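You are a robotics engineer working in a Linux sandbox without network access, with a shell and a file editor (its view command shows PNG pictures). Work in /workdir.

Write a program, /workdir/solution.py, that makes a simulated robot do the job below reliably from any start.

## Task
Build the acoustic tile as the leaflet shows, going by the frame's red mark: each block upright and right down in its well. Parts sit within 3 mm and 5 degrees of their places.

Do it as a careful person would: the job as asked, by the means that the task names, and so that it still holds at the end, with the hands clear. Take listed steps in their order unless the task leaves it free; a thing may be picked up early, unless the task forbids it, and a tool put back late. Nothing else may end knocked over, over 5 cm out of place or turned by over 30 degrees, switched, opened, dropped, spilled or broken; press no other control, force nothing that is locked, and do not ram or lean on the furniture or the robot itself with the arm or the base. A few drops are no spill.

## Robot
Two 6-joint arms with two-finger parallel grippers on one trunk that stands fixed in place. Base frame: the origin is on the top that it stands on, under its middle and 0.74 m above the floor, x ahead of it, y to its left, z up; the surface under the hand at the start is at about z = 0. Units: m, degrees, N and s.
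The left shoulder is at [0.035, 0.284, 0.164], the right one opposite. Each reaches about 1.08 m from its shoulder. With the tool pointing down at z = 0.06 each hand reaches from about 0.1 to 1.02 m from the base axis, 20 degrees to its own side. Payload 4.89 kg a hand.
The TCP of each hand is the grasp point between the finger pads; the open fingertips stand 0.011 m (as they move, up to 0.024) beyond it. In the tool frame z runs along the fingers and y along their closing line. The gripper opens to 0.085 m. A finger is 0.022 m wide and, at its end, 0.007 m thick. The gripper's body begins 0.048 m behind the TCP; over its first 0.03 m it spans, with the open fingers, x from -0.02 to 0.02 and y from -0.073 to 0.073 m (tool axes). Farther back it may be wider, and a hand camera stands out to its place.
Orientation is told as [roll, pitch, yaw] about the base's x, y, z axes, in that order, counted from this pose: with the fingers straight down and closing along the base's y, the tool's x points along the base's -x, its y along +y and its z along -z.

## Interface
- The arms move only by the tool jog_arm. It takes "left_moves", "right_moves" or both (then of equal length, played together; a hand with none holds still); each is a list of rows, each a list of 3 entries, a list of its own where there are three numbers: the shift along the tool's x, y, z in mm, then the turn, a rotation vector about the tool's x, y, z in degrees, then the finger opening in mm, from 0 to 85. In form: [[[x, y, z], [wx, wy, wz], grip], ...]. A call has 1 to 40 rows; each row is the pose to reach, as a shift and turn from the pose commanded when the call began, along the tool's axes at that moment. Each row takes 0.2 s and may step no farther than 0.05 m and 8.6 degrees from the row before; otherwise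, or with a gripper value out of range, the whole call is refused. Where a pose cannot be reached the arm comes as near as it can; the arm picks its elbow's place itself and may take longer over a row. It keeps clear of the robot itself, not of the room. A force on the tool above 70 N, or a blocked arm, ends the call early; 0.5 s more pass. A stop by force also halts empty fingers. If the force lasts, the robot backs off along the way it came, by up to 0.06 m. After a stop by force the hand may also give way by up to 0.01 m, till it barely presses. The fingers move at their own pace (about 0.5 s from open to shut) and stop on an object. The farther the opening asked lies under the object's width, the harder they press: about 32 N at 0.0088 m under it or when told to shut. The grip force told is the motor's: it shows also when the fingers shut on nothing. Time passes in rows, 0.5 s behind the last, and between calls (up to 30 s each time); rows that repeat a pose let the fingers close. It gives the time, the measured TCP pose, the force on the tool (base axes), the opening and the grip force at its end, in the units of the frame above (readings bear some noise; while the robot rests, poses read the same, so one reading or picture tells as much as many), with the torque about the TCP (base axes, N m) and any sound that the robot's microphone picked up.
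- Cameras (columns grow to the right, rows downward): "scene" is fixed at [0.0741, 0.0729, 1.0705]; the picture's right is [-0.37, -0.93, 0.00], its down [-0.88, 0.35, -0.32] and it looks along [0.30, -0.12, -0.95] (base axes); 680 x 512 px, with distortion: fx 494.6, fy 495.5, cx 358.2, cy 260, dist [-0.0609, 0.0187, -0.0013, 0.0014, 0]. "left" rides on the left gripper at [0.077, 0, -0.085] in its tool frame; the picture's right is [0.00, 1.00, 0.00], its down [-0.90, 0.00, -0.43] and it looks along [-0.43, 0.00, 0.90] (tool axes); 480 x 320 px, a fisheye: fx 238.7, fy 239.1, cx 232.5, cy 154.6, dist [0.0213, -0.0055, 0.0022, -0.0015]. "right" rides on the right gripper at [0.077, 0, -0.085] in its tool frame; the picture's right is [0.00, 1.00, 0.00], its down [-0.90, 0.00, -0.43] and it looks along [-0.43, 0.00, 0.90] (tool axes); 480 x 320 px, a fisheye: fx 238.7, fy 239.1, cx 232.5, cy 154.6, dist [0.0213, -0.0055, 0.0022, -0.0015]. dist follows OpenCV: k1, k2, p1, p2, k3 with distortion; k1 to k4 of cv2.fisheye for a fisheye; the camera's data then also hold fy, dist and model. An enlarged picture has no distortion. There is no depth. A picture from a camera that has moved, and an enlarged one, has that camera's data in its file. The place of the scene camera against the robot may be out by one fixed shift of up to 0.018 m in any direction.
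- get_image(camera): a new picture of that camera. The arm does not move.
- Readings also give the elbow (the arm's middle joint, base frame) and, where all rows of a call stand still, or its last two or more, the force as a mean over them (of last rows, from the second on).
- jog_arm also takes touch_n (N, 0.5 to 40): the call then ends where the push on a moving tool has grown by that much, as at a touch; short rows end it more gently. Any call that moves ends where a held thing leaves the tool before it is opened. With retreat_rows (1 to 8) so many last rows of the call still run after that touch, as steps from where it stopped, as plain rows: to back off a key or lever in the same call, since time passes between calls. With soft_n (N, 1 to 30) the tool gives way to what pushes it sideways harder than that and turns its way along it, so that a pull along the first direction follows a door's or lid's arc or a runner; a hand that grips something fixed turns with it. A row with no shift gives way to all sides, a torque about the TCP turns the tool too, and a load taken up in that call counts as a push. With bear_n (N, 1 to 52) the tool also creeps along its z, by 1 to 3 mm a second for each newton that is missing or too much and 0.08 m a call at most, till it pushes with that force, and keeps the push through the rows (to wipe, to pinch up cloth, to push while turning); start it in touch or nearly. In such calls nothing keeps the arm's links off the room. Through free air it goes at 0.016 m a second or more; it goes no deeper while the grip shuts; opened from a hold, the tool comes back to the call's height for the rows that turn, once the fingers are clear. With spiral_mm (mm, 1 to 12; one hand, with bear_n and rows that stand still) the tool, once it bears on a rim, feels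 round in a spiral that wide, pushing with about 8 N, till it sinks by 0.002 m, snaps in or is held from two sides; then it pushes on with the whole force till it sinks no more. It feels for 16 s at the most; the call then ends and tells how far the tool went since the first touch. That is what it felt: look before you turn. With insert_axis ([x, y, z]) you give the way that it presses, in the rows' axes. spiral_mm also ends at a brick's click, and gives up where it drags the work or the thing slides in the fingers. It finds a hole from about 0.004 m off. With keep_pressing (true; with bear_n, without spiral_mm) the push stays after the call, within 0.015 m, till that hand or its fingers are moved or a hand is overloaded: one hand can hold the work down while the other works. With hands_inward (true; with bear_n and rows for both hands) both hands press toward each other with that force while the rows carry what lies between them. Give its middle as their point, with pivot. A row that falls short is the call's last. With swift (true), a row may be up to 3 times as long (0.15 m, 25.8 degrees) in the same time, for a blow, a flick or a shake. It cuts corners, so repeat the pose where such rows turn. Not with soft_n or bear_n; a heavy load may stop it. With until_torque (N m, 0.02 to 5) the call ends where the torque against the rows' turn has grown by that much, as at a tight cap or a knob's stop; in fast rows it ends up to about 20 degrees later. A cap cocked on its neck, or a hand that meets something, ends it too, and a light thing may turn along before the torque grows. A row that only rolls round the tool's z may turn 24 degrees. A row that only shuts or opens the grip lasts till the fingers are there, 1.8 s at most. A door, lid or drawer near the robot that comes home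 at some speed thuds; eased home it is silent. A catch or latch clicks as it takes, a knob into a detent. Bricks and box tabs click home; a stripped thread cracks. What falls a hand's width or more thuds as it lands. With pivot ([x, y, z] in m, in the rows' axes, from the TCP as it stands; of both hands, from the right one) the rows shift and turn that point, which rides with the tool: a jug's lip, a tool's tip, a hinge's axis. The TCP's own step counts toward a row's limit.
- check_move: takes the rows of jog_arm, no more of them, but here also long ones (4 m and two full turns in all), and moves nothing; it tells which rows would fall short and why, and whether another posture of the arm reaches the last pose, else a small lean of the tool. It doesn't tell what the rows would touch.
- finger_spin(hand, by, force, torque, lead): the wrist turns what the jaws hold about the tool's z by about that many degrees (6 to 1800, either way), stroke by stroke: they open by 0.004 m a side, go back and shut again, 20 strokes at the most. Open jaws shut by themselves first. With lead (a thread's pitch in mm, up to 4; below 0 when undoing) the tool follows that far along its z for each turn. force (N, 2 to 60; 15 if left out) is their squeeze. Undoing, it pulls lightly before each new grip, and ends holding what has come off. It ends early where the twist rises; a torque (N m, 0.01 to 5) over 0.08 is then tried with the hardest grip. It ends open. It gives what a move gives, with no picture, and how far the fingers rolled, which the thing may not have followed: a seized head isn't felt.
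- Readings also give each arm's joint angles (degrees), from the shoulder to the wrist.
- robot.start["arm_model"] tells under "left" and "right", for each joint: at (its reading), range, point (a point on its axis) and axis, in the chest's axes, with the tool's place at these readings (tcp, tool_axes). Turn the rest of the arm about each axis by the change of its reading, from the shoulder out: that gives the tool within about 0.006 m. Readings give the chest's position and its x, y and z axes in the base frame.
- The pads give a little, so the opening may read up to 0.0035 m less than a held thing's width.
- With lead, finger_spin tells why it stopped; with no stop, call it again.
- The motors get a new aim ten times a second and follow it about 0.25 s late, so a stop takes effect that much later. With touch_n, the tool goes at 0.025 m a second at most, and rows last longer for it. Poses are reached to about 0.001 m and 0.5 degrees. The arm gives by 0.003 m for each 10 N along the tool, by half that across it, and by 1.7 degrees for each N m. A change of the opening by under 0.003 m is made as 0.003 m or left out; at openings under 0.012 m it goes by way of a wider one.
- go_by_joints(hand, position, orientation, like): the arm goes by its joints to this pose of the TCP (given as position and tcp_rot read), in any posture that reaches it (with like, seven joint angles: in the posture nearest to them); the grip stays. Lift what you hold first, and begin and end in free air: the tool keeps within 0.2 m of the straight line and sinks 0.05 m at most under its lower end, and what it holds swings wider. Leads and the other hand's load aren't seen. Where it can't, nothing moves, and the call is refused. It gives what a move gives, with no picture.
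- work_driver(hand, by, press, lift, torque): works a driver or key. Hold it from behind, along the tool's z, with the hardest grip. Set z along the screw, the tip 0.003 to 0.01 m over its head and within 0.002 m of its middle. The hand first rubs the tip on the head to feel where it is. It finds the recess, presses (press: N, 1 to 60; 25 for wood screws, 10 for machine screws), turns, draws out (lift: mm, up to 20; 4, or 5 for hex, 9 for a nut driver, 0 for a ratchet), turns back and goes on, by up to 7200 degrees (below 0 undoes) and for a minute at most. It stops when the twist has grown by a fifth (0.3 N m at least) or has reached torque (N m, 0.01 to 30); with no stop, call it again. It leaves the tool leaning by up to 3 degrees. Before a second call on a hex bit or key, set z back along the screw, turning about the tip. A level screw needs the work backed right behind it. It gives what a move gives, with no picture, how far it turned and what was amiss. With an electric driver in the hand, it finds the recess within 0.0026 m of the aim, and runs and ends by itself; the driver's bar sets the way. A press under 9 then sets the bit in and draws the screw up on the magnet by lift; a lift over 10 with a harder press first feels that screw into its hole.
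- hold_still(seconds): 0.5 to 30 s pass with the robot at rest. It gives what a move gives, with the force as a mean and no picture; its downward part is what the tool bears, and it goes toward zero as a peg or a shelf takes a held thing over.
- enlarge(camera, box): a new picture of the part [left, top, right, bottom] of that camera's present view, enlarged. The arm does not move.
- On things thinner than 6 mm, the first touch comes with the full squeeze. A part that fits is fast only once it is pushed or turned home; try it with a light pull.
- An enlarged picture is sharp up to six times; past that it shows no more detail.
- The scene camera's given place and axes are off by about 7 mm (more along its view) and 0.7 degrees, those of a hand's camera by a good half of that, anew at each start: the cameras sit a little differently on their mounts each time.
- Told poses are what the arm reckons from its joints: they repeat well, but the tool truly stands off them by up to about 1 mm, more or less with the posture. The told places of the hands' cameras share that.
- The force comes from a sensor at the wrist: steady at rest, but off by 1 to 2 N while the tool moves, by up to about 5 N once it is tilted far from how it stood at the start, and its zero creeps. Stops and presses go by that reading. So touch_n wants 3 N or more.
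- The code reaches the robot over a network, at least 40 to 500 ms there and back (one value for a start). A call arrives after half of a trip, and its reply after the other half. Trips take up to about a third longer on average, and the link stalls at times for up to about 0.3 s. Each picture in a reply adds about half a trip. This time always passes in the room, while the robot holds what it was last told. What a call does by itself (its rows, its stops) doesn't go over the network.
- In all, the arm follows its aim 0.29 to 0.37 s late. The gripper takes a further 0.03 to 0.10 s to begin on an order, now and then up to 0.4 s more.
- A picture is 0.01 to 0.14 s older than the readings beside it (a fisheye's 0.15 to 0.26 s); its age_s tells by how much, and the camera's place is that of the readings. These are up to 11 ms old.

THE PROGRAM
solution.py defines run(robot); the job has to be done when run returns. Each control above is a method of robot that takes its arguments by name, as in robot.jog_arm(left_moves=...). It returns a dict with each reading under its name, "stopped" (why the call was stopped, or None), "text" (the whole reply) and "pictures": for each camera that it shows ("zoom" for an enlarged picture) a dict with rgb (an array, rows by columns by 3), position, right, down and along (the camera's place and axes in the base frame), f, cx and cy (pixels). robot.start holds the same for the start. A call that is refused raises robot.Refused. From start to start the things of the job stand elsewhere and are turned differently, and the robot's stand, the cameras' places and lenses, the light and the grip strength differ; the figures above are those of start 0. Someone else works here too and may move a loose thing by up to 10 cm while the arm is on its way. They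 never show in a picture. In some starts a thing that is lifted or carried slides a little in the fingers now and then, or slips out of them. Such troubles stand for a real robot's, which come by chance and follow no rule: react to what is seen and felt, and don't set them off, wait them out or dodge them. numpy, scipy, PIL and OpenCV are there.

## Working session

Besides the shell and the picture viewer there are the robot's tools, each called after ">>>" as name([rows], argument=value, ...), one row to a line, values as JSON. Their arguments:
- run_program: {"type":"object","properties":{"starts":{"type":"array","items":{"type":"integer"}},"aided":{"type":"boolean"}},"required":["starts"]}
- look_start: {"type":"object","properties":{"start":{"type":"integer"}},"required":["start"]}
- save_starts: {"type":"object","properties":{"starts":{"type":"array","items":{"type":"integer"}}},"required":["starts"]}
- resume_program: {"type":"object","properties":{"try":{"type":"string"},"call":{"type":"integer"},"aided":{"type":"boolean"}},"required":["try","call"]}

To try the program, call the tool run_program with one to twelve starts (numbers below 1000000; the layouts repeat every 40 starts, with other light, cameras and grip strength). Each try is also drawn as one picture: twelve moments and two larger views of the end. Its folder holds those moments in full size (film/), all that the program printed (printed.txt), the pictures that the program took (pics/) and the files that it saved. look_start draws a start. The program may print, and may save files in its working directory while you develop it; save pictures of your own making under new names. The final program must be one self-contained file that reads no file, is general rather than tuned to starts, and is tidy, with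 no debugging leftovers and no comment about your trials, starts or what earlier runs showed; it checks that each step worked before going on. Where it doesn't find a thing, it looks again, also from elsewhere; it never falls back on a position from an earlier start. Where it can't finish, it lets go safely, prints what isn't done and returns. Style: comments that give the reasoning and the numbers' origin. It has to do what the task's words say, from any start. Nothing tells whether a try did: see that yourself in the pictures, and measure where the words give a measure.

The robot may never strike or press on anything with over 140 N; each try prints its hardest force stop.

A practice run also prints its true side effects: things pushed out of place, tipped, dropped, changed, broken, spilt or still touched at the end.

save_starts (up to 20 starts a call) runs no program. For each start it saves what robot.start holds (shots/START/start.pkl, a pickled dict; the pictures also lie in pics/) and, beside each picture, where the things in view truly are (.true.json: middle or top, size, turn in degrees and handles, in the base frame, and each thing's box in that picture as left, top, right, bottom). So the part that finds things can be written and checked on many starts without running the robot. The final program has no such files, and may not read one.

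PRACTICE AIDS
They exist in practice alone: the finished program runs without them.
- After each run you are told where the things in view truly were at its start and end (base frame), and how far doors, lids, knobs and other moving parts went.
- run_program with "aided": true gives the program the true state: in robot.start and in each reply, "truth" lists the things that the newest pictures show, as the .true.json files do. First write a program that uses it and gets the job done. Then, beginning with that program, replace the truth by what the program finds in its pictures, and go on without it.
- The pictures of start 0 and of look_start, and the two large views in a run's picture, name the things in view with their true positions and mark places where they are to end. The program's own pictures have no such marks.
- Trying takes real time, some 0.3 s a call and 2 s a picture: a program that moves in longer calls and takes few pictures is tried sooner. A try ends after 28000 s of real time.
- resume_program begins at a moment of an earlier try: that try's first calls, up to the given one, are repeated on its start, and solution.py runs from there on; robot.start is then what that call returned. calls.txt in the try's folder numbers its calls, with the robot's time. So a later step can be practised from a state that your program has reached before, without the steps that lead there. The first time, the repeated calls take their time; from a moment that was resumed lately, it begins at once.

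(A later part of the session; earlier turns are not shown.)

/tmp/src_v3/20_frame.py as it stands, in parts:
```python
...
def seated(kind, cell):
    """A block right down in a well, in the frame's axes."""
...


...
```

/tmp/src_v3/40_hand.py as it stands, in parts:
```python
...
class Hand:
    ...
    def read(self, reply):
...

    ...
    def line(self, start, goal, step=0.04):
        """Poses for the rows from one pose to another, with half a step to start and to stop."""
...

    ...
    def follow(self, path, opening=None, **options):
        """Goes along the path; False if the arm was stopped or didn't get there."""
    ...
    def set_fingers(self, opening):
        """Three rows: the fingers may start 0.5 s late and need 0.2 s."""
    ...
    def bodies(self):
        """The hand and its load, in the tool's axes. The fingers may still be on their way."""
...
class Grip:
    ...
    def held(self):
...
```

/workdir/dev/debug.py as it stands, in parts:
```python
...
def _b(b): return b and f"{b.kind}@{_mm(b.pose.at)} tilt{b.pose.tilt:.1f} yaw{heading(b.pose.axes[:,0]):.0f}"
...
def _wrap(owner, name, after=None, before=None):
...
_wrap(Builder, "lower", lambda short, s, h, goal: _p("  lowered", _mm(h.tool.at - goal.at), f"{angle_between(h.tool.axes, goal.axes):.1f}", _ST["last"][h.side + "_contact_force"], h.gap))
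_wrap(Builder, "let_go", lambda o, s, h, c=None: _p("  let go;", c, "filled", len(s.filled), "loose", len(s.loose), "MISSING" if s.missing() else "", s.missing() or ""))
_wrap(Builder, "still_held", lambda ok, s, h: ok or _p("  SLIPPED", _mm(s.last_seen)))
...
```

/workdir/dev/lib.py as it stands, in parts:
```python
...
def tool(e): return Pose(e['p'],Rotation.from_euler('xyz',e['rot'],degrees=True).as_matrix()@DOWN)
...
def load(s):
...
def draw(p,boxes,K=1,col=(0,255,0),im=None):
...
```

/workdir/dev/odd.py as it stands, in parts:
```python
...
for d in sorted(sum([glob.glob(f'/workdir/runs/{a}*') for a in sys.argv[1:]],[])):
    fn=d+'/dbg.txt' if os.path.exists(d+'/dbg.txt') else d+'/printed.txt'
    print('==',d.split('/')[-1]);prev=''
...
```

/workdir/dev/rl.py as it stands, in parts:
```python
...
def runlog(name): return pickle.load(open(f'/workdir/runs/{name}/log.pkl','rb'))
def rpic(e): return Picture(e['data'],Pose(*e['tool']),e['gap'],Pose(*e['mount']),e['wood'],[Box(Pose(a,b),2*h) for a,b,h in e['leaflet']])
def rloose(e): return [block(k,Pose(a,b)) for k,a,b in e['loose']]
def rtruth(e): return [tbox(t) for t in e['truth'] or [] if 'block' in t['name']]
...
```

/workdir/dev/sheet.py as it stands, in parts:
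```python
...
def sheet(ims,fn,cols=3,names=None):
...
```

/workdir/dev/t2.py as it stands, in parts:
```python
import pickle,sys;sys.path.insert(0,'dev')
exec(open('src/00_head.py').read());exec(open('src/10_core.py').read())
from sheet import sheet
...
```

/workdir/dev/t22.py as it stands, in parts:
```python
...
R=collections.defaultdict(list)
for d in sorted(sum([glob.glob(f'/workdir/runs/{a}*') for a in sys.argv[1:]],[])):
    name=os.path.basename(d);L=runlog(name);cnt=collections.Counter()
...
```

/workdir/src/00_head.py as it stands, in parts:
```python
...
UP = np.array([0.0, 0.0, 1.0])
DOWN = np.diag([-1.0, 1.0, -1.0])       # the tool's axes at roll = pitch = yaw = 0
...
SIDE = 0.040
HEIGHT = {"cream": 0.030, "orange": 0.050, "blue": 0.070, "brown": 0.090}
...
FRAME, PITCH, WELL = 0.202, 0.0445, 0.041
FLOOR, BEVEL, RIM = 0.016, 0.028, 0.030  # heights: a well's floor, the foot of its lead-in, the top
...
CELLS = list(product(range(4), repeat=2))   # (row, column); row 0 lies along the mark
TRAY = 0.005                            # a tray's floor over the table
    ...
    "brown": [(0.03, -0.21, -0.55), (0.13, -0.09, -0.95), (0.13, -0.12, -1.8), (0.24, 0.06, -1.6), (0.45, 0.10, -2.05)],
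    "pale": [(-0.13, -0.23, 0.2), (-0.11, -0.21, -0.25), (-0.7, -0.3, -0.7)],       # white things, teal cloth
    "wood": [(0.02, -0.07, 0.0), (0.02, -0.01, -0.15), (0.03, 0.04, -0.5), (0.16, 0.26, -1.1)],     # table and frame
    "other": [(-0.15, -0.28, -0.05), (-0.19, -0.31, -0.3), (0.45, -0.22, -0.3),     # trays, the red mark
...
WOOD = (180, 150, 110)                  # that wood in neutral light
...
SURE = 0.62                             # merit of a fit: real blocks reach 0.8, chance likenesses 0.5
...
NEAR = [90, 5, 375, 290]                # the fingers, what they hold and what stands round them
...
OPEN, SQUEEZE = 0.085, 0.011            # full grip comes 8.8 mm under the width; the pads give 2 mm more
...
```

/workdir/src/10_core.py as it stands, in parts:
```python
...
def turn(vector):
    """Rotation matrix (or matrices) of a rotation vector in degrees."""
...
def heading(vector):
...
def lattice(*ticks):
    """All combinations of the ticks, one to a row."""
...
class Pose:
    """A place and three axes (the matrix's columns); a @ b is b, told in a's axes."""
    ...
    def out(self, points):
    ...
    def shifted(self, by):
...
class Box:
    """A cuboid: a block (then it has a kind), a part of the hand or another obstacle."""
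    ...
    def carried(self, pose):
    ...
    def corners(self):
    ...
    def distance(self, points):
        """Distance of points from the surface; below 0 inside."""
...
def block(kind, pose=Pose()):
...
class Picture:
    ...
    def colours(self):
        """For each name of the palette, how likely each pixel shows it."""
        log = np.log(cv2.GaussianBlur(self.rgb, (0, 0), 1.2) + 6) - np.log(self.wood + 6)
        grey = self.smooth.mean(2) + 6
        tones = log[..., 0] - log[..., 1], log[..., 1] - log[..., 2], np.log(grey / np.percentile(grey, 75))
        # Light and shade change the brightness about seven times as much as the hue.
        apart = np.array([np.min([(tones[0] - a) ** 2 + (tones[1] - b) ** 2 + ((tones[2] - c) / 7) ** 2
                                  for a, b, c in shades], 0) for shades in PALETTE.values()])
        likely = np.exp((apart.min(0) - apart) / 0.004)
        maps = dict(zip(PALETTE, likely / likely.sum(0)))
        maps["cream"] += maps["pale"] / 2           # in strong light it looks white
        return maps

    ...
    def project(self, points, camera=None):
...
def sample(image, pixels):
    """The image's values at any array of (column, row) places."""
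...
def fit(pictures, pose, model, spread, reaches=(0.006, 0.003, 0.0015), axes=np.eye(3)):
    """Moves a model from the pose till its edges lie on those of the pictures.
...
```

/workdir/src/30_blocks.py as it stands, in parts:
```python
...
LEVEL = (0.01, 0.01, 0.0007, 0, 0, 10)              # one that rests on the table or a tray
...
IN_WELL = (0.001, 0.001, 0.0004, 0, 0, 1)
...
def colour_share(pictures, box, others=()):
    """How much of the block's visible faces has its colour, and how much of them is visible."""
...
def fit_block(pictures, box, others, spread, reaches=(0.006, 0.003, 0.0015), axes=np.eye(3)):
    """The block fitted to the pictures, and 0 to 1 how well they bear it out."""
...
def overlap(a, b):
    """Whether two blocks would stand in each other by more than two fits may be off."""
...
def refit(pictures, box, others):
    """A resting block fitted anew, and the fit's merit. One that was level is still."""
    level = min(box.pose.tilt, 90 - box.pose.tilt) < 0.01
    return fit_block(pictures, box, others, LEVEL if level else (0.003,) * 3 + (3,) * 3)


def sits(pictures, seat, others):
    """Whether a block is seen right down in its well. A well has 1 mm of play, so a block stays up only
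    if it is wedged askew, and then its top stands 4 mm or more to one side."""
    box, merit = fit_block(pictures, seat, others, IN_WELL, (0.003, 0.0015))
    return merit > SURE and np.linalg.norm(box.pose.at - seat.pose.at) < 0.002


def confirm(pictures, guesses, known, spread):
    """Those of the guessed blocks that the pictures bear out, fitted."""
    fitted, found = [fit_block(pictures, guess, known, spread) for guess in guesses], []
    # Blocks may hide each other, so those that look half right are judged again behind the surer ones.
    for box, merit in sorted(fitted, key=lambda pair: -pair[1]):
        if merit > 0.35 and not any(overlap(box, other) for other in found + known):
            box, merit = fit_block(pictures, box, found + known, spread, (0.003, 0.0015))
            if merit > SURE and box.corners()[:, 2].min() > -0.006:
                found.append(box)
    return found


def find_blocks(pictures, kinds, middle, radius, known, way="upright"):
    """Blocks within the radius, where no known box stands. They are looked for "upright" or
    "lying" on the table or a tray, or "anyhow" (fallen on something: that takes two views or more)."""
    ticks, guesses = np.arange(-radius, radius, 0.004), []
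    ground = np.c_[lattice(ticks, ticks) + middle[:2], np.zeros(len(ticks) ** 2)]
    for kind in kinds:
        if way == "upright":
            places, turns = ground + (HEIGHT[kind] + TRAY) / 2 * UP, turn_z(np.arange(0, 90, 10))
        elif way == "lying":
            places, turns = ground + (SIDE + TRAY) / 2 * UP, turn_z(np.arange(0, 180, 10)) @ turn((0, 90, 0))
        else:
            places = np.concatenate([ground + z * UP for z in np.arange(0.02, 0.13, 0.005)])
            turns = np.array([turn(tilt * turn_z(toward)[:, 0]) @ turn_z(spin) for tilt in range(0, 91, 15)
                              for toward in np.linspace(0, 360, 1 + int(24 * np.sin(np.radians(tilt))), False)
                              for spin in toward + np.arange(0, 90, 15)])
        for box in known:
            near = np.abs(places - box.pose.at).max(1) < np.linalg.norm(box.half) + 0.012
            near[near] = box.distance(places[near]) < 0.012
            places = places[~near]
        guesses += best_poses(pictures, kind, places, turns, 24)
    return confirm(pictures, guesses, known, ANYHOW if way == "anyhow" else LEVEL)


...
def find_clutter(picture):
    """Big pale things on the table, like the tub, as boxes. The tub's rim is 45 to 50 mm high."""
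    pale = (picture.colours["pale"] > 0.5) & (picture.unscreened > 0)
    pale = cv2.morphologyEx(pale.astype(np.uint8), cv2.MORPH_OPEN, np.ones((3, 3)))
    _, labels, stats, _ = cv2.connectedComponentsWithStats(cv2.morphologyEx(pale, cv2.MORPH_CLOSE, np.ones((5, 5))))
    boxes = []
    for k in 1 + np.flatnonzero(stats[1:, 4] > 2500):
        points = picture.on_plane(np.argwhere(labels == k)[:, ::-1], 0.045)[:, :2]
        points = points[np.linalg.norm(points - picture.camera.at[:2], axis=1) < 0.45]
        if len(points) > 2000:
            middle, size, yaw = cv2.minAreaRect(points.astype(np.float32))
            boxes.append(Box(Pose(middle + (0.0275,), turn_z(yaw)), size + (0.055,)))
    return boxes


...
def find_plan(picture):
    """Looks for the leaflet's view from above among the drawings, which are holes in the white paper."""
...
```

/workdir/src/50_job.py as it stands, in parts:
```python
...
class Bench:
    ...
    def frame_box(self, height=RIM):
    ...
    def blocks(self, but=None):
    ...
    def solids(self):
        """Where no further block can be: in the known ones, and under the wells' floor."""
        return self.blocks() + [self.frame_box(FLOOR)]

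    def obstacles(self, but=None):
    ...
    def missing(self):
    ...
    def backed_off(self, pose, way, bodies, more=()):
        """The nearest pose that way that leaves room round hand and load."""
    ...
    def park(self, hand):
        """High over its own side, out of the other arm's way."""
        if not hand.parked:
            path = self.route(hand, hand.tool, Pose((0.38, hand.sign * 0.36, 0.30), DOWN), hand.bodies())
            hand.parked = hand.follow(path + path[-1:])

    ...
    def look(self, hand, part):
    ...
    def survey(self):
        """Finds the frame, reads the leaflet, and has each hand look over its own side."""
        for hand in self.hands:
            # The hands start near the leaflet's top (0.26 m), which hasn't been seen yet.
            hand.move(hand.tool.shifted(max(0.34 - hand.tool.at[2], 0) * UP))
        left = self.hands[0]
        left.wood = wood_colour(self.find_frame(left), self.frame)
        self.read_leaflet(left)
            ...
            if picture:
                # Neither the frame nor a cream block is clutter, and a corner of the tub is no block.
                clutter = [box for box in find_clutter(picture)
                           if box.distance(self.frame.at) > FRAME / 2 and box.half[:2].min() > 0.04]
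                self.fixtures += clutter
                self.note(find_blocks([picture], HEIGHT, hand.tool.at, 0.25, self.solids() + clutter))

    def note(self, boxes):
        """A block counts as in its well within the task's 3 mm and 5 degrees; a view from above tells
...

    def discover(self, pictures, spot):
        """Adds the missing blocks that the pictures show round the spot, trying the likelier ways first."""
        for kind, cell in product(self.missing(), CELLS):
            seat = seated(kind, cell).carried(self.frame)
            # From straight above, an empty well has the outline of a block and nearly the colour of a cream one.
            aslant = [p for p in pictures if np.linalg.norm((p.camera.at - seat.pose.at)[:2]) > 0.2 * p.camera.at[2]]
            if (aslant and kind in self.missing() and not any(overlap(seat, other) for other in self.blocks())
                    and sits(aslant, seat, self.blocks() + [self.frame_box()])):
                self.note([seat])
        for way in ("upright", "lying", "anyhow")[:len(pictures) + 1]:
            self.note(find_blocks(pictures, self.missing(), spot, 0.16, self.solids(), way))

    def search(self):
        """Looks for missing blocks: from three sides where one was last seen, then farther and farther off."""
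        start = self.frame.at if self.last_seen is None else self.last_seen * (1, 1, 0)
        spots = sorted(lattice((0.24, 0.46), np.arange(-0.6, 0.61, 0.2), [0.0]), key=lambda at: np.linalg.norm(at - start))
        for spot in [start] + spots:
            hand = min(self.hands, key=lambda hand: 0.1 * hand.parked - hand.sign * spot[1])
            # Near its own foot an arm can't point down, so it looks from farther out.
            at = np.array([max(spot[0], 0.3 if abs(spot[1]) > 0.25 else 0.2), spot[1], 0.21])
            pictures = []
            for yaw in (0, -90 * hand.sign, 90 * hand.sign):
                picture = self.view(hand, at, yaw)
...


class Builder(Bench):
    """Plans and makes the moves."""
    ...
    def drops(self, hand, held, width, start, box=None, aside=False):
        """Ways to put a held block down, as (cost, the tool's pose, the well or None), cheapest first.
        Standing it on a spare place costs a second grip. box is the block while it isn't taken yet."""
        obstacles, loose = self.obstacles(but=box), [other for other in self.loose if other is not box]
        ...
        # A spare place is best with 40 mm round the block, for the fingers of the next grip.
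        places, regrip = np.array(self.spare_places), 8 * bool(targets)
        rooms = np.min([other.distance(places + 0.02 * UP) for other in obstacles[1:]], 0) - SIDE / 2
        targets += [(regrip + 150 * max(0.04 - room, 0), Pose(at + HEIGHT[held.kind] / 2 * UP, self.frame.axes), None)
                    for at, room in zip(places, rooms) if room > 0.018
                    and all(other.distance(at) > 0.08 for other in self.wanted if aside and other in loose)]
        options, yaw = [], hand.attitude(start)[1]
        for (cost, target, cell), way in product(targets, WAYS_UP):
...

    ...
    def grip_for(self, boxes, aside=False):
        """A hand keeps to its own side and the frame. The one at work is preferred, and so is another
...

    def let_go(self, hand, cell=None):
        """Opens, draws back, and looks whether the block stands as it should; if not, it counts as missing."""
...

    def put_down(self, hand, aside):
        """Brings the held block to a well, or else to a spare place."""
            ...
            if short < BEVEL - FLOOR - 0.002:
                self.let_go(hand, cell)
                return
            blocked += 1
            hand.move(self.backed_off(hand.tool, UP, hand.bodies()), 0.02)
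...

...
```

View /tmp/a.png

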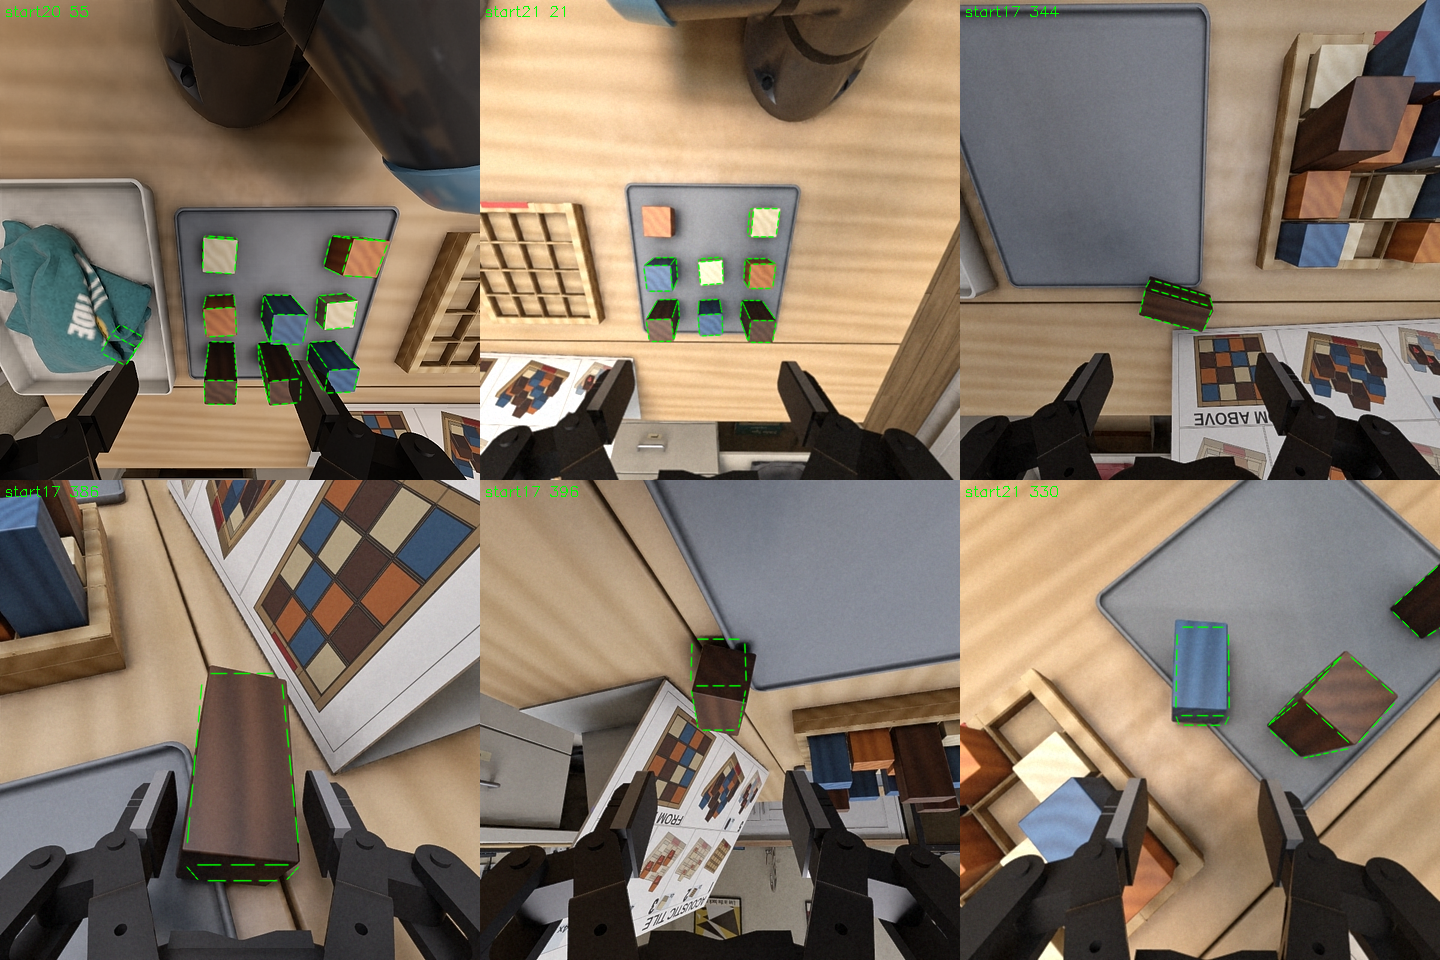

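```bash
cd /workdir && cp -r src /tmp/src_v4 && python3 - <<'E'
def sub(fn,a,b):
    s=open(fn).read(); assert s.count(a)==1,(fn,a,s.count(a)); open(fn,'w').write(s.replace(a,b))
B='src/30_blocks.py';J='src/50_job.py'
sub(B,'''    """A resting block fitted anew, and the fit's merit. One that was level is still."""
    level = min(box.pose.tilt, 90 - box.pose.tilt) < 0.01
    return fit_block(pictures, box, others, LEVEL if level else (0.003,) * 3 + (3,) * 3)
''','''    """A resting block fitted anew, and the fit's merit. One view tells a tilt poorly, so a level block
    stays level unless tilting it (as on a tray's rim) fits clearly better."""
    tilted = fit_block(pictures, box, others, (0.003,) * 3 + (3,) * 3)
    if min(box.pose.tilt, 90 - box.pose.tilt) > 0.01:
        return tilted
    level = fit_block(pictures, box, others, LEVEL)
    return tilted if tilted[1] > level[1] + 0.15 else level
''')
sub(B,'''def sits(pictures, seat, others):''','''def sits(pictures, seat, others, bar=SURE):''')
sub(B,'''    return merit > SURE and np.linalg.norm(box.pose.at - seat.pose.at) < 0.002''','''    return merit > bar and np.linalg.norm(box.pose.at - seat.pose.at) < 0.002''')
sub(B,'''def confirm(pictures, guesses, known, spread):
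    """Those of the guessed blocks that the pictures bear out, fitted."""''','''def confirm(pictures, guesses, known, spread, bar=SURE):
    """Those of the guessed blocks that the pictures bear out, fitted; the best first."""''')
sub(B,'''            if merit > SURE and box.corners()''','''            if merit > bar and box.corners()''')
sub(B,'''def find_blocks(pictures, kinds, middle, radius, known, way="upright"):''','''def find_blocks(pictures, kinds, middle, radius, known, ways=("upright",), bar=SURE):''')
sub(B,'''    for kind in kinds:
        if way == "upright":''','''    for kind, way in product(kinds, ways):
        if way == "upright":''')
sub(B,'''ANYHOW if way == "anyhow" else LEVEL)''','''ANYHOW if "anyhow" in ways else LEVEL, bar)''')
sub(J,'''        """Where no further block can be: in the known ones, and under the wells' floor."""
        return self.blocks() + [self.frame_box(FLOOR)]
''','''        """Where no further block can be: in the known ones and the fixtures, and under the wells' floor."""
        return self.blocks() + self.fixtures + [self.frame_box(FLOOR)]
''')
sub(J,'''                clutter = [box for box in find_clutter(picture)
                           if box.distance(self.frame.at) > FRAME / 2 and box.half[:2].min() > 0.04]
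                self.fixtures += clutter
                self.note(find_blocks([picture], HEIGHT, hand.tool.at, 0.25, self.solids() + clutter))
''','''                self.fixtures += [box for box in find_clutter(picture)
                                  if box.distance(self.frame.at) > FRAME / 2 and box.half[:2].min() > 0.04]
                self.note(find_blocks([picture], HEIGHT, hand.tool.at, 0.25, self.solids()))
''')
sub(J,'''                # Neither the frame nor a cream block is clutter, and a corner of the tub is no block.
''','''                # The frame and the cream blocks may look pale too, but are no clutter.
''')
s=open(J).read();a=s.index('    def discover(');b=s.index('    def search(')
s=s[:a]+'''    def discover(self, pictures, spot):
        """Adds the missing blocks that the pictures show round the spot: on the table, in a well, or fallen
        on something. The fewer the views (of three), the better they have to fit."""
        bar = SURE + 0.1 * (3 - len(pictures))

        def look_for(*ways):
            for box in find_blocks(pictures, self.missing(), spot, 0.16, self.solids(), ways, bar):
                if box.kind in self.missing():
                    self.note([box])

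        look_for("upright", "lying")
        for kind, cell in product(self.missing(), CELLS):
            seat = seated(kind, cell).carried(self.frame)
            # From straight above, an empty well has the outline of a block and nearly the colour of a cream one.
            aslant = [p for p in pictures if np.linalg.norm((p.camera.at - seat.pose.at)[:2]) > 0.2 * p.camera.at[2]]
            if (aslant and kind in self.missing() and not any(overlap(seat, other) for other in self.blocks())
                    and sits(aslant, seat, self.blocks() + [self.frame_box()], SURE + 0.1 * (3 - len(aslant)))):
                self.note([seat])
        if len(pictures) > 1:
            look_for("anyhow")

'''+s[b:]
open(J,'w').write(s)
sub(J,'Pose((0.38, hand.sign * 0.36, 0.30), DOWN)','Pose((0.38, hand.sign * 0.48, 0.30), DOWN)')
sub(J,'''        Standing it on a spare place costs a second grip. box is the block while it isn't taken yet."""''',
'''        A spare place costs a second grip. A fallen block that can't be stood up from where it lies is first
        laid on one. box is the block while it isn't taken yet."""''')
sub(J,'''        places, regrip = np.array(self.spare_places), 8 * bool(targets)
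        rooms = np.min([other.distance(places + 0.02 * UP) for other in obstacles[1:]], 0) - SIDE / 2
        targets += [(regrip + 150 * max(0.04 - room, 0), Pose(at + HEIGHT[held.kind] / 2 * UP, self.frame.axes), None)
                    for at, room in zip(places, rooms) if room > 0.018
                    and all(other.distance(at) > 0.08 for other in self.wanted if aside and other in loose)]
''','''        places, regrip = np.reshape(self.spare_places, (-1, 3)), 8 * bool(targets)
        rooms = np.min([other.distance(places + 0.02 * UP) for other in obstacles[1:]], 0) - SIDE / 2
        stances = [(regrip, Pose(HEIGHT[held.kind] / 2 * UP, self.frame.axes))]
        if held.carried(start).pose.tilt > 45:
            stances += [(regrip + 12, Pose(SIDE / 2 * UP, self.frame.axes @ turn(tip))) for tip in ((90, 0, 0), (0, 90, 0))]
        targets += [(cost + 150 * max(0.04 - room, 0), stance.shifted(at), None)
                    for (cost, stance), (at, room) in product(stances, zip(places, rooms)) if room > 0.018
                    and all(other.distance(at) > 0.08 for other in self.wanted if aside and other in loose)]
''')
s=open(J).read();a=s.index('    def let_go(');b=s.index('    def put_down(')
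s=s[:a]+'''    def let_go(self, hand):
        box, hand.held = hand.held.carried(hand.tool), None
        hand.set_fingers(hand.opening + SQUEEZE + 0.012)
        back = self.backed_off(hand.tool, -hand.tool.axes[:, 2], hand.bodies(), [box])
        hand.follow(hand.line(hand.tool, back, 0.02) + [back])
        self.last_seen = box.pose.at

    def check_placed(self, hand, box, cell):
        """Looks whether the block stands as it should; if not, it counts as missing."""
        picture = self.look(hand, NEAR)
        if cell is None:
            self.note(confirm([picture], [box], self.solids(), LEVEL))
            # Each spare place is used once, so that no awkward case comes round again.
            self.spare_places = [at for at in self.spare_places if box.distance(at) > 0.01]
        elif sits([picture], box, self.blocks() + [self.frame_box()]):
            self.filled[cell] = box.kind

'''+s[b:]
open(J,'w').write(s)
sub(J,'''                self.let_go(hand, cell)
                return
''','''                box = hand.held.carried(goal)
                self.let_go(hand)
                self.check_placed(hand, box, cell)
                return
''')
D='dev/debug.py'
sub(D,'''_wrap(Builder, "let_go", lambda o, s, h, c=None:''','''_wrap(Builder, "check_placed", lambda o, s, h, b, c:''')
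sub(D,'''"filled", len(s.filled), "loose"''','''"" if c else _b(b), "filled", len(s.filled), "loose"''')
E
cat > dev/state.py <<'E'
exec(open('/workdir/dev/rl.py').read())
PAT=dict(zip(CELLS,[{'cr':'cream','bl':'blue','or':'orange','br':'brown'}[k] for k in 'cr bl or br br or bl cr or br cr bl bl cr br or'.split()]))
class Fake:
    def __init__(s,st): s.start=st
def builder(name,n):
    L=runlog(name);i=int(np.argmin([abs(e['n']-n) for e in L]));e=L[i]
    B=Builder(Fake(pickle.load(open('/workdir/shots/0/start.pkl','rb'))));B.pattern=PAT;B.frame=Pose(*e['frame']);B.filled=dict(e['filled']);B.loose=rloose(e)
    B.leaflet=[Box(Pose(a,b),2*h) for a,b,h in e['leaflet']]
    for s in L[:10]:
        if s['n'] in (21,34): B.fixtures+=[b for b in find_clutter(rpic(s)) if b.distance(B.frame.at)>FRAME/2 and b.half[:2].min()>0.04]
    B.spare_places=[b.pose.at*(1,1,0)+TRAY*UP for b in rloose([s for s in L if s['n']>34][0])]+list(B.frame.out(lattice((-0.06,0,0.06),(-0.142,0.142),[0])))+list(B.frame.out(lattice([-0.145],(-0.07,0.07),[0])))
    B.in_reach=lambda g:True
    return B,L,i
def bs(b): return f"{b.kind}@{(b.pose.at*1000).round().tolist()} tilt {b.pose.tilt:.0f}"
E
cat > dev/t23.py <<'E'
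# replay every search of logged runs
exec(open('/workdir/dev/state.py').read())
import os,re
for d in sorted(sum([glob.glob(f'/workdir/runs/{a}*') for a in sys.argv[1:]],[])):
    name=os.path.basename(d);seq=[]
    for l in open(d+'/dbg.txt'):
        m=re.search(r'#(\d+)\]   discover (\d) \S+ (.*)',l)
        if not m: continue
        n,k=int(m[1]),int(m[2]);seq=seq[:k-1]+[n] if k>1 else [n]
        if m[3].strip()=='[] []': continue
        B,L,i=builder(name,n);P=[rpic(e) for e in L if e['n'] in seq];old=list(B.loose);of=dict(B.filled);t=time.time()
        B.discover(P,P[-1].tool.at*(1,1,0));out=[]
        for b in [b for b in B.loose if b not in old]+[seated(B.filled[c],c).carried(B.frame) for c in B.filled if c not in of]:
            T=min([t for t in L[i]['truth'] if t['name'].startswith(b.kind)],key=lambda t:np.linalg.norm(t['centre']-b.pose.at));err=np.linalg.norm(T['centre']-b.pose.at)
            if err>0.005 or abs(min(T['tilt'],180-T['tilt'])-b.pose.tilt)>8: out.append(f"WRONG {bs(b)} err {err*1000:.0f} true tilt {T['tilt']}")
            else: out.append('ok')
        if out!=['ok']: print(name,seq,out or 'nothing',f'{time.time()-t:.1f}s','| was',re.sub(r'@\S+ \S+ \S+','',m[3])[:90],flush=True)
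E
(python3 dev/t23.py 014_start1 014_start4 014_start7 014_start34 > /tmp/o1 2>&1 & python3 dev/t23.py 014_start2 > /tmp/o2 2>&1; wait); cat /tmp/o1 /tmp/o2
```

```text
014_start17 [390, 393] ['WRONG brown@[492.0, -212.0, 22.0] tilt 90 err 6 true tilt 86'] 1.4s | was ['brown tilt90.0 yaw71 ERR[3.3, -1.4, -5.2] truetilt 86'] []
014_start17 [399] nothing 0.9s | was ['brown tilt90.0 yaw69 ERR[3.8, -0.8, -4.2] truetilt 86'] []
014_start17 [405] nothing 0.9s | was ['brown tilt90.0 yaw69 ERR[3.9, -0.9, -4.1] truetilt 86'] []
014_start4 [113] nothing 0.8s | was ['cream tilt0.0 yaw8 ERR[0.2, -1.0, -2.0] truetilt 0'] []
014_start7 [288, 291] nothing 2.9s | was ['blue tilt48.2 yaw177 ERR[19.8, 68.2, 85.4] truetilt 90'] []
014_start20 [55] ['WRONG cream@[393.0, -586.0, 22.0] tilt 90 err 196 true tilt 0'] 1.2s | was ['cream tilt0.0 yaw55 ERR[133.3, -149.8, -2.3] truetilt 0', 'cream tilt0.0 yaw-4 ERR[0.9, 
014_start20 [294] ['WRONG blue@[341.0, -264.0, 23.0] tilt 90 err 6 true tilt 95'] 0.5s | was ['blue tilt90.0 yaw92 ERR[3.0, -2.9, -5.0] truetilt 95'] []
014_start21 [284] nothing 0.6s | was ['blue tilt0.0 yaw48 ERR[0.9, -16.8, 8.8] truetilt 95'] []
014_start21 [290] ['WRONG blue@[335.0, 196.0, 23.0] tilt 90 err 7 true tilt 95'] 0.6s | was ['blue tilt90.0 yaw137 ERR[2.7, 0.6, -5.9] truetilt 95'] []
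014_start21 [333] nothing 0.6s | was ['blue tilt90.0 yaw137 ERR[2.9, -0.8, -6.9] truetilt 95'] []
014_start21 [339] nothing 0.5s | was ['blue tilt90.0 yaw136 ERR[2.9, -0.8, -6.8] truetilt 95'] []
014_start21 [409, 412] nothing 2.7s | was ['brown tilt14.4 yaw14 ERR[-37.0, -60.8, 109.3] truetilt 86'] []
014_start23 [290] nothing 0.2s | was ['blue tilt0.0 yaw31 ERR[0.5, -0.9, 2.7] truetilt 0'] []
014_start23 [293] nothing 0.1s | was ['blue tilt0.0 yaw30 ERR[6.8, 3.8, 2.4] truetilt 0'] []
014_start23 [296] nothing 0.1s | was ['blue tilt0.0 yaw33 ERR[-0.5, -0.0, 2.5] truetilt 0'] []
014_start23 [299] nothing 0.1s | was ['blue tilt0.0 yaw32 ERR[0.6, 0.2, 2.5] truetilt 0'] []
014_start24 [86] nothing 0.6s | was ['cream tilt0.0 yaw0 ERR[1.2, 0.1, -2.0] truetilt 0'] []
```

```bash
cd /workdir && cat > /tmp/s.py <<'E'
exec(open('/workdir/dev/state.py').read())
B,L,i=builder('014_start20',55)
for f in B.fixtures[3:]: print(f.pose.at,f.half*2,heading(f.pose.axes[:,0]))
ims=[]
for name in ('014_start20','014_start4','014_start24','014_start7'):
    B,L,i=builder(name,34);p=rpic(L[i]);im=draw(p,B.fixtures[3:]);ims.append(im)
    ims.append((np.dstack([p.colours['pale']]*3)*255).astype(np.uint8))
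sheet(ims,'/tmp/a.png',4,list(range(8)))
for name,n in (('014_start4',113),('014_start24',86),('014_start20',55),('014_start21',284),('014_start34',188),('014_start27',141),('014_start7',301),('014_start19',213)):
    B,L,i=builder(name,n);p=rpic(L[i])
    for b in find_blocks([p],B.missing(),p.tool.at,0.16,B.solids(),("upright","lying"),0.5): print(name,n,bs(b),round(fit_block([p],b,B.solids(),LEVEL,(0.0015,))[1],2))
B,L,i=builder('014_start34',86);p=rpic(L[i]);s=seated('cream',(0,1)).carried(B.frame);print(fit_block([p],s,B.blocks()+[B.frame_box()],IN_WELL,(0.003,0.0015))[1],colour_share([p],s,B.blocks()+[B.frame_box()]))
B,L,i=builder('014_start21',21);p=rpic(L[i]);b=min(rtruth(L[i]),key=lambda b:np.linalg.norm(b.pose.at-(0.263,0.23,0.03)));print(colour_share([p],b),fit_block([p],b,[],LEVEL)[1])
px=p.project(b.pose.at+0.025*UP)[None];log=np.log(sample(p.smooth,px)+6)-np.log(p.wood+6);print(log[:,0]-log[:,1],log[:,1]-log[:,2],np.log((sample(p.smooth,px).mean(1)+6)/np.percentile(p.smooth.mean(2)+6,75)),sample(p.smooth,px),p.wood,{k:round(float(sample(v,px)[0]),2) for k,v in p.colours.items()})
E
python3 /tmp/s.py
```

```text
014_start4 113 cream@[339.0, -281.0, 18.0] tilt 0 0.82
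014_start24 86 cream@[263.0, 390.0, 18.0] tilt 0 0.8
014_start20 55 cream@[393.0, -586.0, 22.0] tilt 90 0.71
014_start20 55 cream@[264.0, -441.0, 18.0] tilt 0 0.8
014_start20 55 cream@[455.0, -544.0, 22.0] tilt 90 0.67
014_start20 55 cream@[372.0, -546.0, 22.0] tilt 90 0.54
014_start20 55 cream@[209.0, -544.0, 18.0] tilt 0 0.53
014_start21 284 blue@[333.0, 198.0, 23.0] tilt 90 0.67
014_start34 188 orange@[389.0, 78.0, 22.0] tilt 90 0.93
014_start27 141 orange@[338.0, -93.0, 22.0] tilt 90 0.96
014_start7 301 blue@[122.0, -150.0, 24.0] tilt 90 1.0
014_start19 213 orange@[277.0, -287.0, 23.0] tilt 90 0.97
0.7692307692307693 (np.float32(0.6111117), 0.75)
(np.float32(0.32557827), 1.0) 0.5549637079238892
[0.10845709] [-0.01692247] [-0.00994473] [[254.64322 189.24712 144.20584]] [222.42159 184.71188 138.25488] {'cream': 0.0, 'orange': 0.67, 'blue': 0.0, 'brown': 0.01, 'pale': 0.0, 'wood': 0.32, 'other': 0.0}
```

View /tmp/a.png

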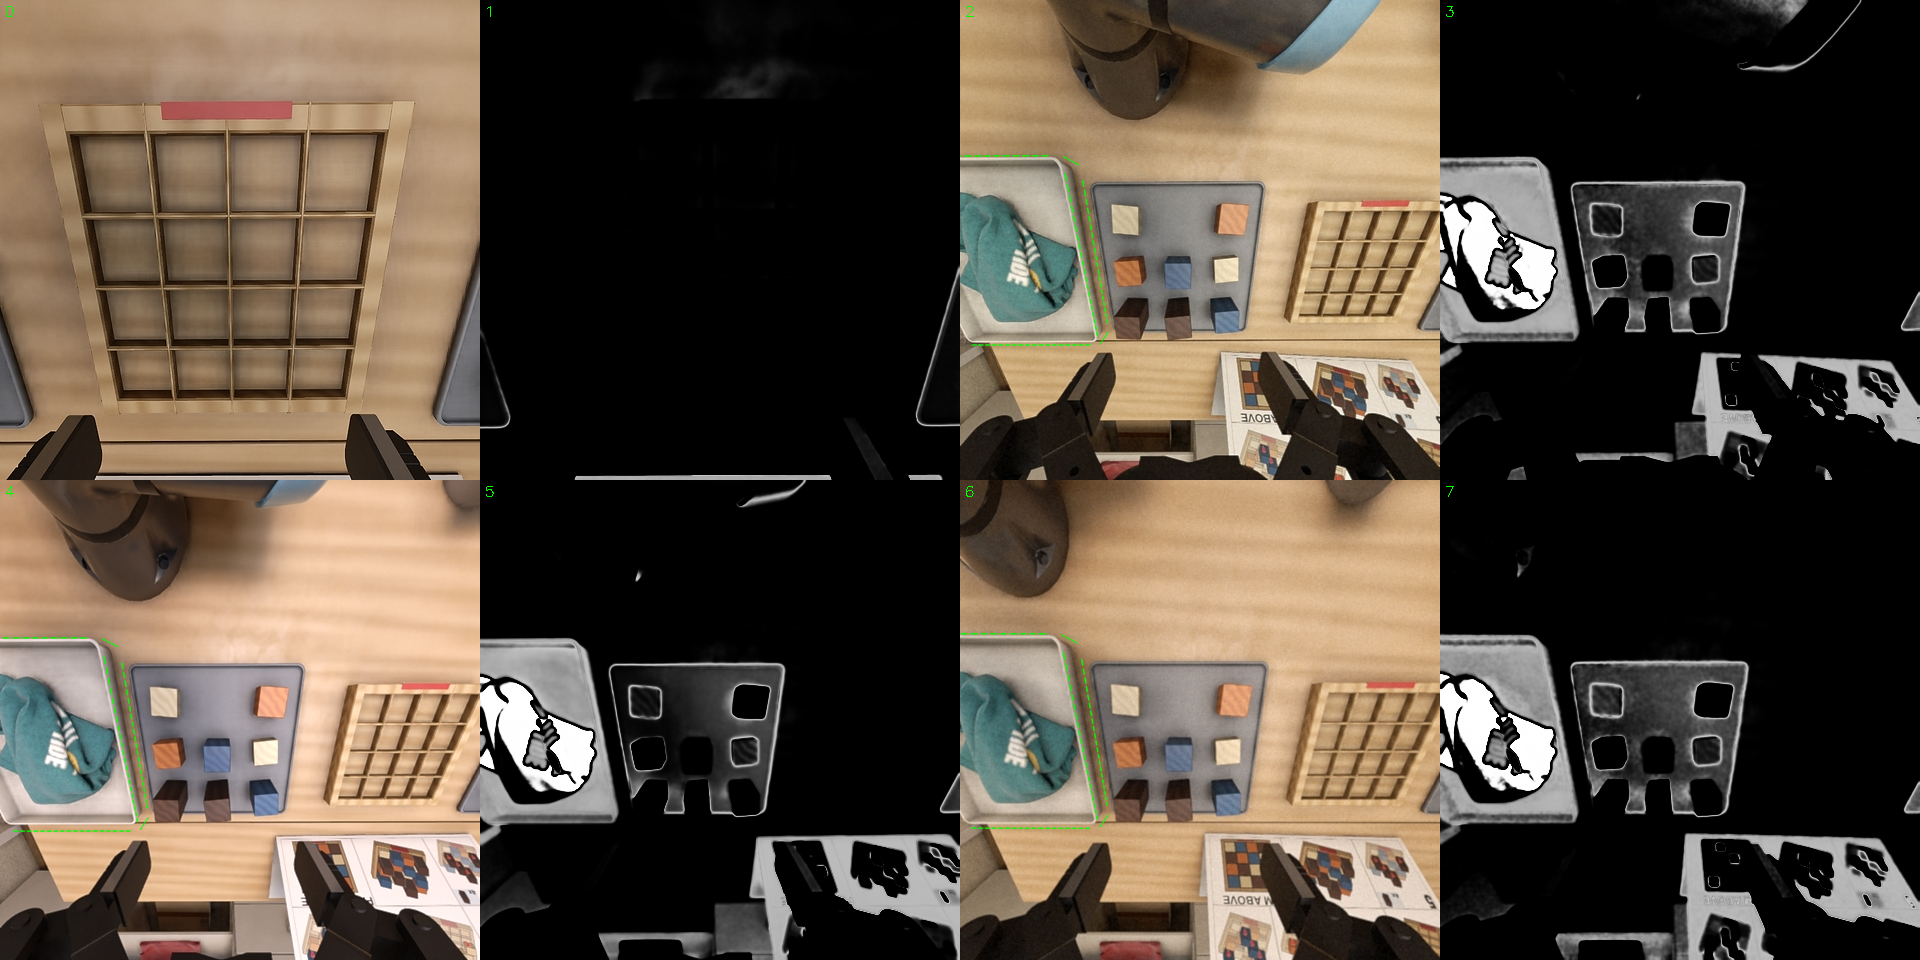

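```bash
cd /workdir && head -8 runs/014_start20/dbg.txt | cut -c1-200; grep -c find_frame runs/01[34]*/dbg.txt | grep -v ':1$'; python3 - <<'E'
def sub(fn,a,b):
    s=open(fn).read(); assert s.count(a)==1,(fn,a,s.count(a)); open(fn,'w').write(s.replace(a,b))
sub('src/00_head.py','''    "pale": [(-0.13, -0.23, 0.2), (-0.11, -0.21, -0.25), (-0.7, -0.3, -0.7)],       # white things, teal cloth
''','''    "white": [(-0.13, -0.23, 0.2), (-0.11, -0.21, -0.25)],                          # the tub
    "teal": [(-0.7, -0.3, -0.7)],                                                   # the cloth in it
''')
sub('src/10_core.py','maps["pale"] / 2 ','maps["white"] / 2')
sub('src/30_blocks.py','''(picture.colours["pale"] > 0.5)''','''(picture.colours["white"] + picture.colours["teal"] > 0.5)''')
sub('dev/state.py',"for s in L[:10]:\n        if s['n'] in (21,34):","for s in L[:16]:\n        if abs(s['tool'][0][2]-0.3)<0.02 and abs(s['tool'][0][1]-B.frame.at[1])>0.25:")
E
cat > /tmp/s.py <<'E'
exec(open('/workdir/dev/state.py').read())
for name,n in (('014_start7',301),('014_start34',229)):
    B,L,i=builder(name,n);p=rpic(L[i]);B.discover([p],p.tool.at);b=B.loose[-1];print(bs(b));t=time.time()
    for h in B.hands: h.parked=True
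    B.wanted=[b];g=B.grip_for([b])
    print(g and (g.hand.side,round(g.cost,1),round(g.pose.tilt),g.width,bs(g.held.carried(g.drop)),g.held.carried(g.drop).pose.axes[:,2].round(1)),time.time()-t)
E
python3 /tmp/s.py
```

```text
[   5.0 #4] check: every row is in reach
[   8.5 #6] find_frame [337.9, -47.9, 0.0] 0.3
[  37.0 #24] calibrated left [-3.0, 0.1, 5.1] [161. 131.  98.] frame [340.4, -49.7, 0.0] 0.2
[  61.2 #37] calibrated right [5.7, -1.1, 0.9] [170. 140. 105.] frame [341.2, -50.5, 0.0] 0.1
[  67.0 #40] survey 16 missing [] cr bl or br br or bl cr or br cr bl bl cr br or clutter 1
[  67.0 #41] plan  2.1s right cream@[264.2, -441.6, 17.5] tilt0.0 yaw-5 cost 4.3 tilt 10 yaw -5 open 56 held [-0.0, 0.0, 26.4]
[  85.5 #48]   picked 0.04
[  88.9 #51] FORCED SLIP at [268.5, -440.9, 83.8] cream
blue@[122.0, -150.0, 24.0] tilt 90
('right', np.float64(22.9), 0, np.float64(0.04), 'blue@[263.0, -131.0, 25.0] tilt 90', array([-0.,  1., -0.])) 1.4958381652832031
orange@[390.0, 78.0, 22.0] tilt 90
('left', np.float64(18.4), 34, np.float64(0.04), 'orange@[213.0, 179.0, 30.0] tilt 0', array([ 0., -0.,  1.])) 5.897664546966553
```

```bash
cd /workdir && grep -H "calibrated left" runs/01[234]*/dbg.txt runs/012*/printed.txt | awk '{print $1,$2,$3}' | grep -v '#18' ; cat > /tmp/s.py <<'E'
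exec(open('/workdir/dev/rl.py').read())
L=runlog('014_start20');ims=[]
for e in L[1:4]:
    p=rpic(e);ims.append(p.rgb.astype(np.uint8));print(e['n'],p.rgb.shape,p.wood,bool(find_plan(p)))
for e in L[1:4]:
    picture=rpic(e)
    rgb = picture.smooth / picture.wood * WOOD
    paper = (rgb.min(2) > 0.72 * rgb.max(2)) & (rgb.mean(2) > 0.6 * np.percentile(rgb.mean(2), 75))
    ink = cv2.morphologyEx((~paper).astype(np.uint8), cv2.MORPH_CLOSE, np.ones((2, 2)), anchor=(0, 0))
    ims.append(np.dstack([cv2.morphologyEx(ink, cv2.MORPH_OPEN, np.ones((3,3)))*255]*3))
sheet(ims,'/tmp/a.png',3,list(range(6)))
E
python3 /tmp/s.py
```

```text
runs/013_start14/dbg.txt:[ 39.0 #24]
runs/014_start17/dbg.txt:[ 41.7 #24]
runs/014_start20/dbg.txt:[ 37.0 #24]
runs/012_start9/printed.txt:[ 35.5 #24]
9 (480, 480, 3) [154.33641 129.45418  96.68391] False
12 (480, 480, 3) [154.33641 129.45418  96.68391] False
15 (480, 480, 3) [154.33641 129.45418  96.68391] True
```

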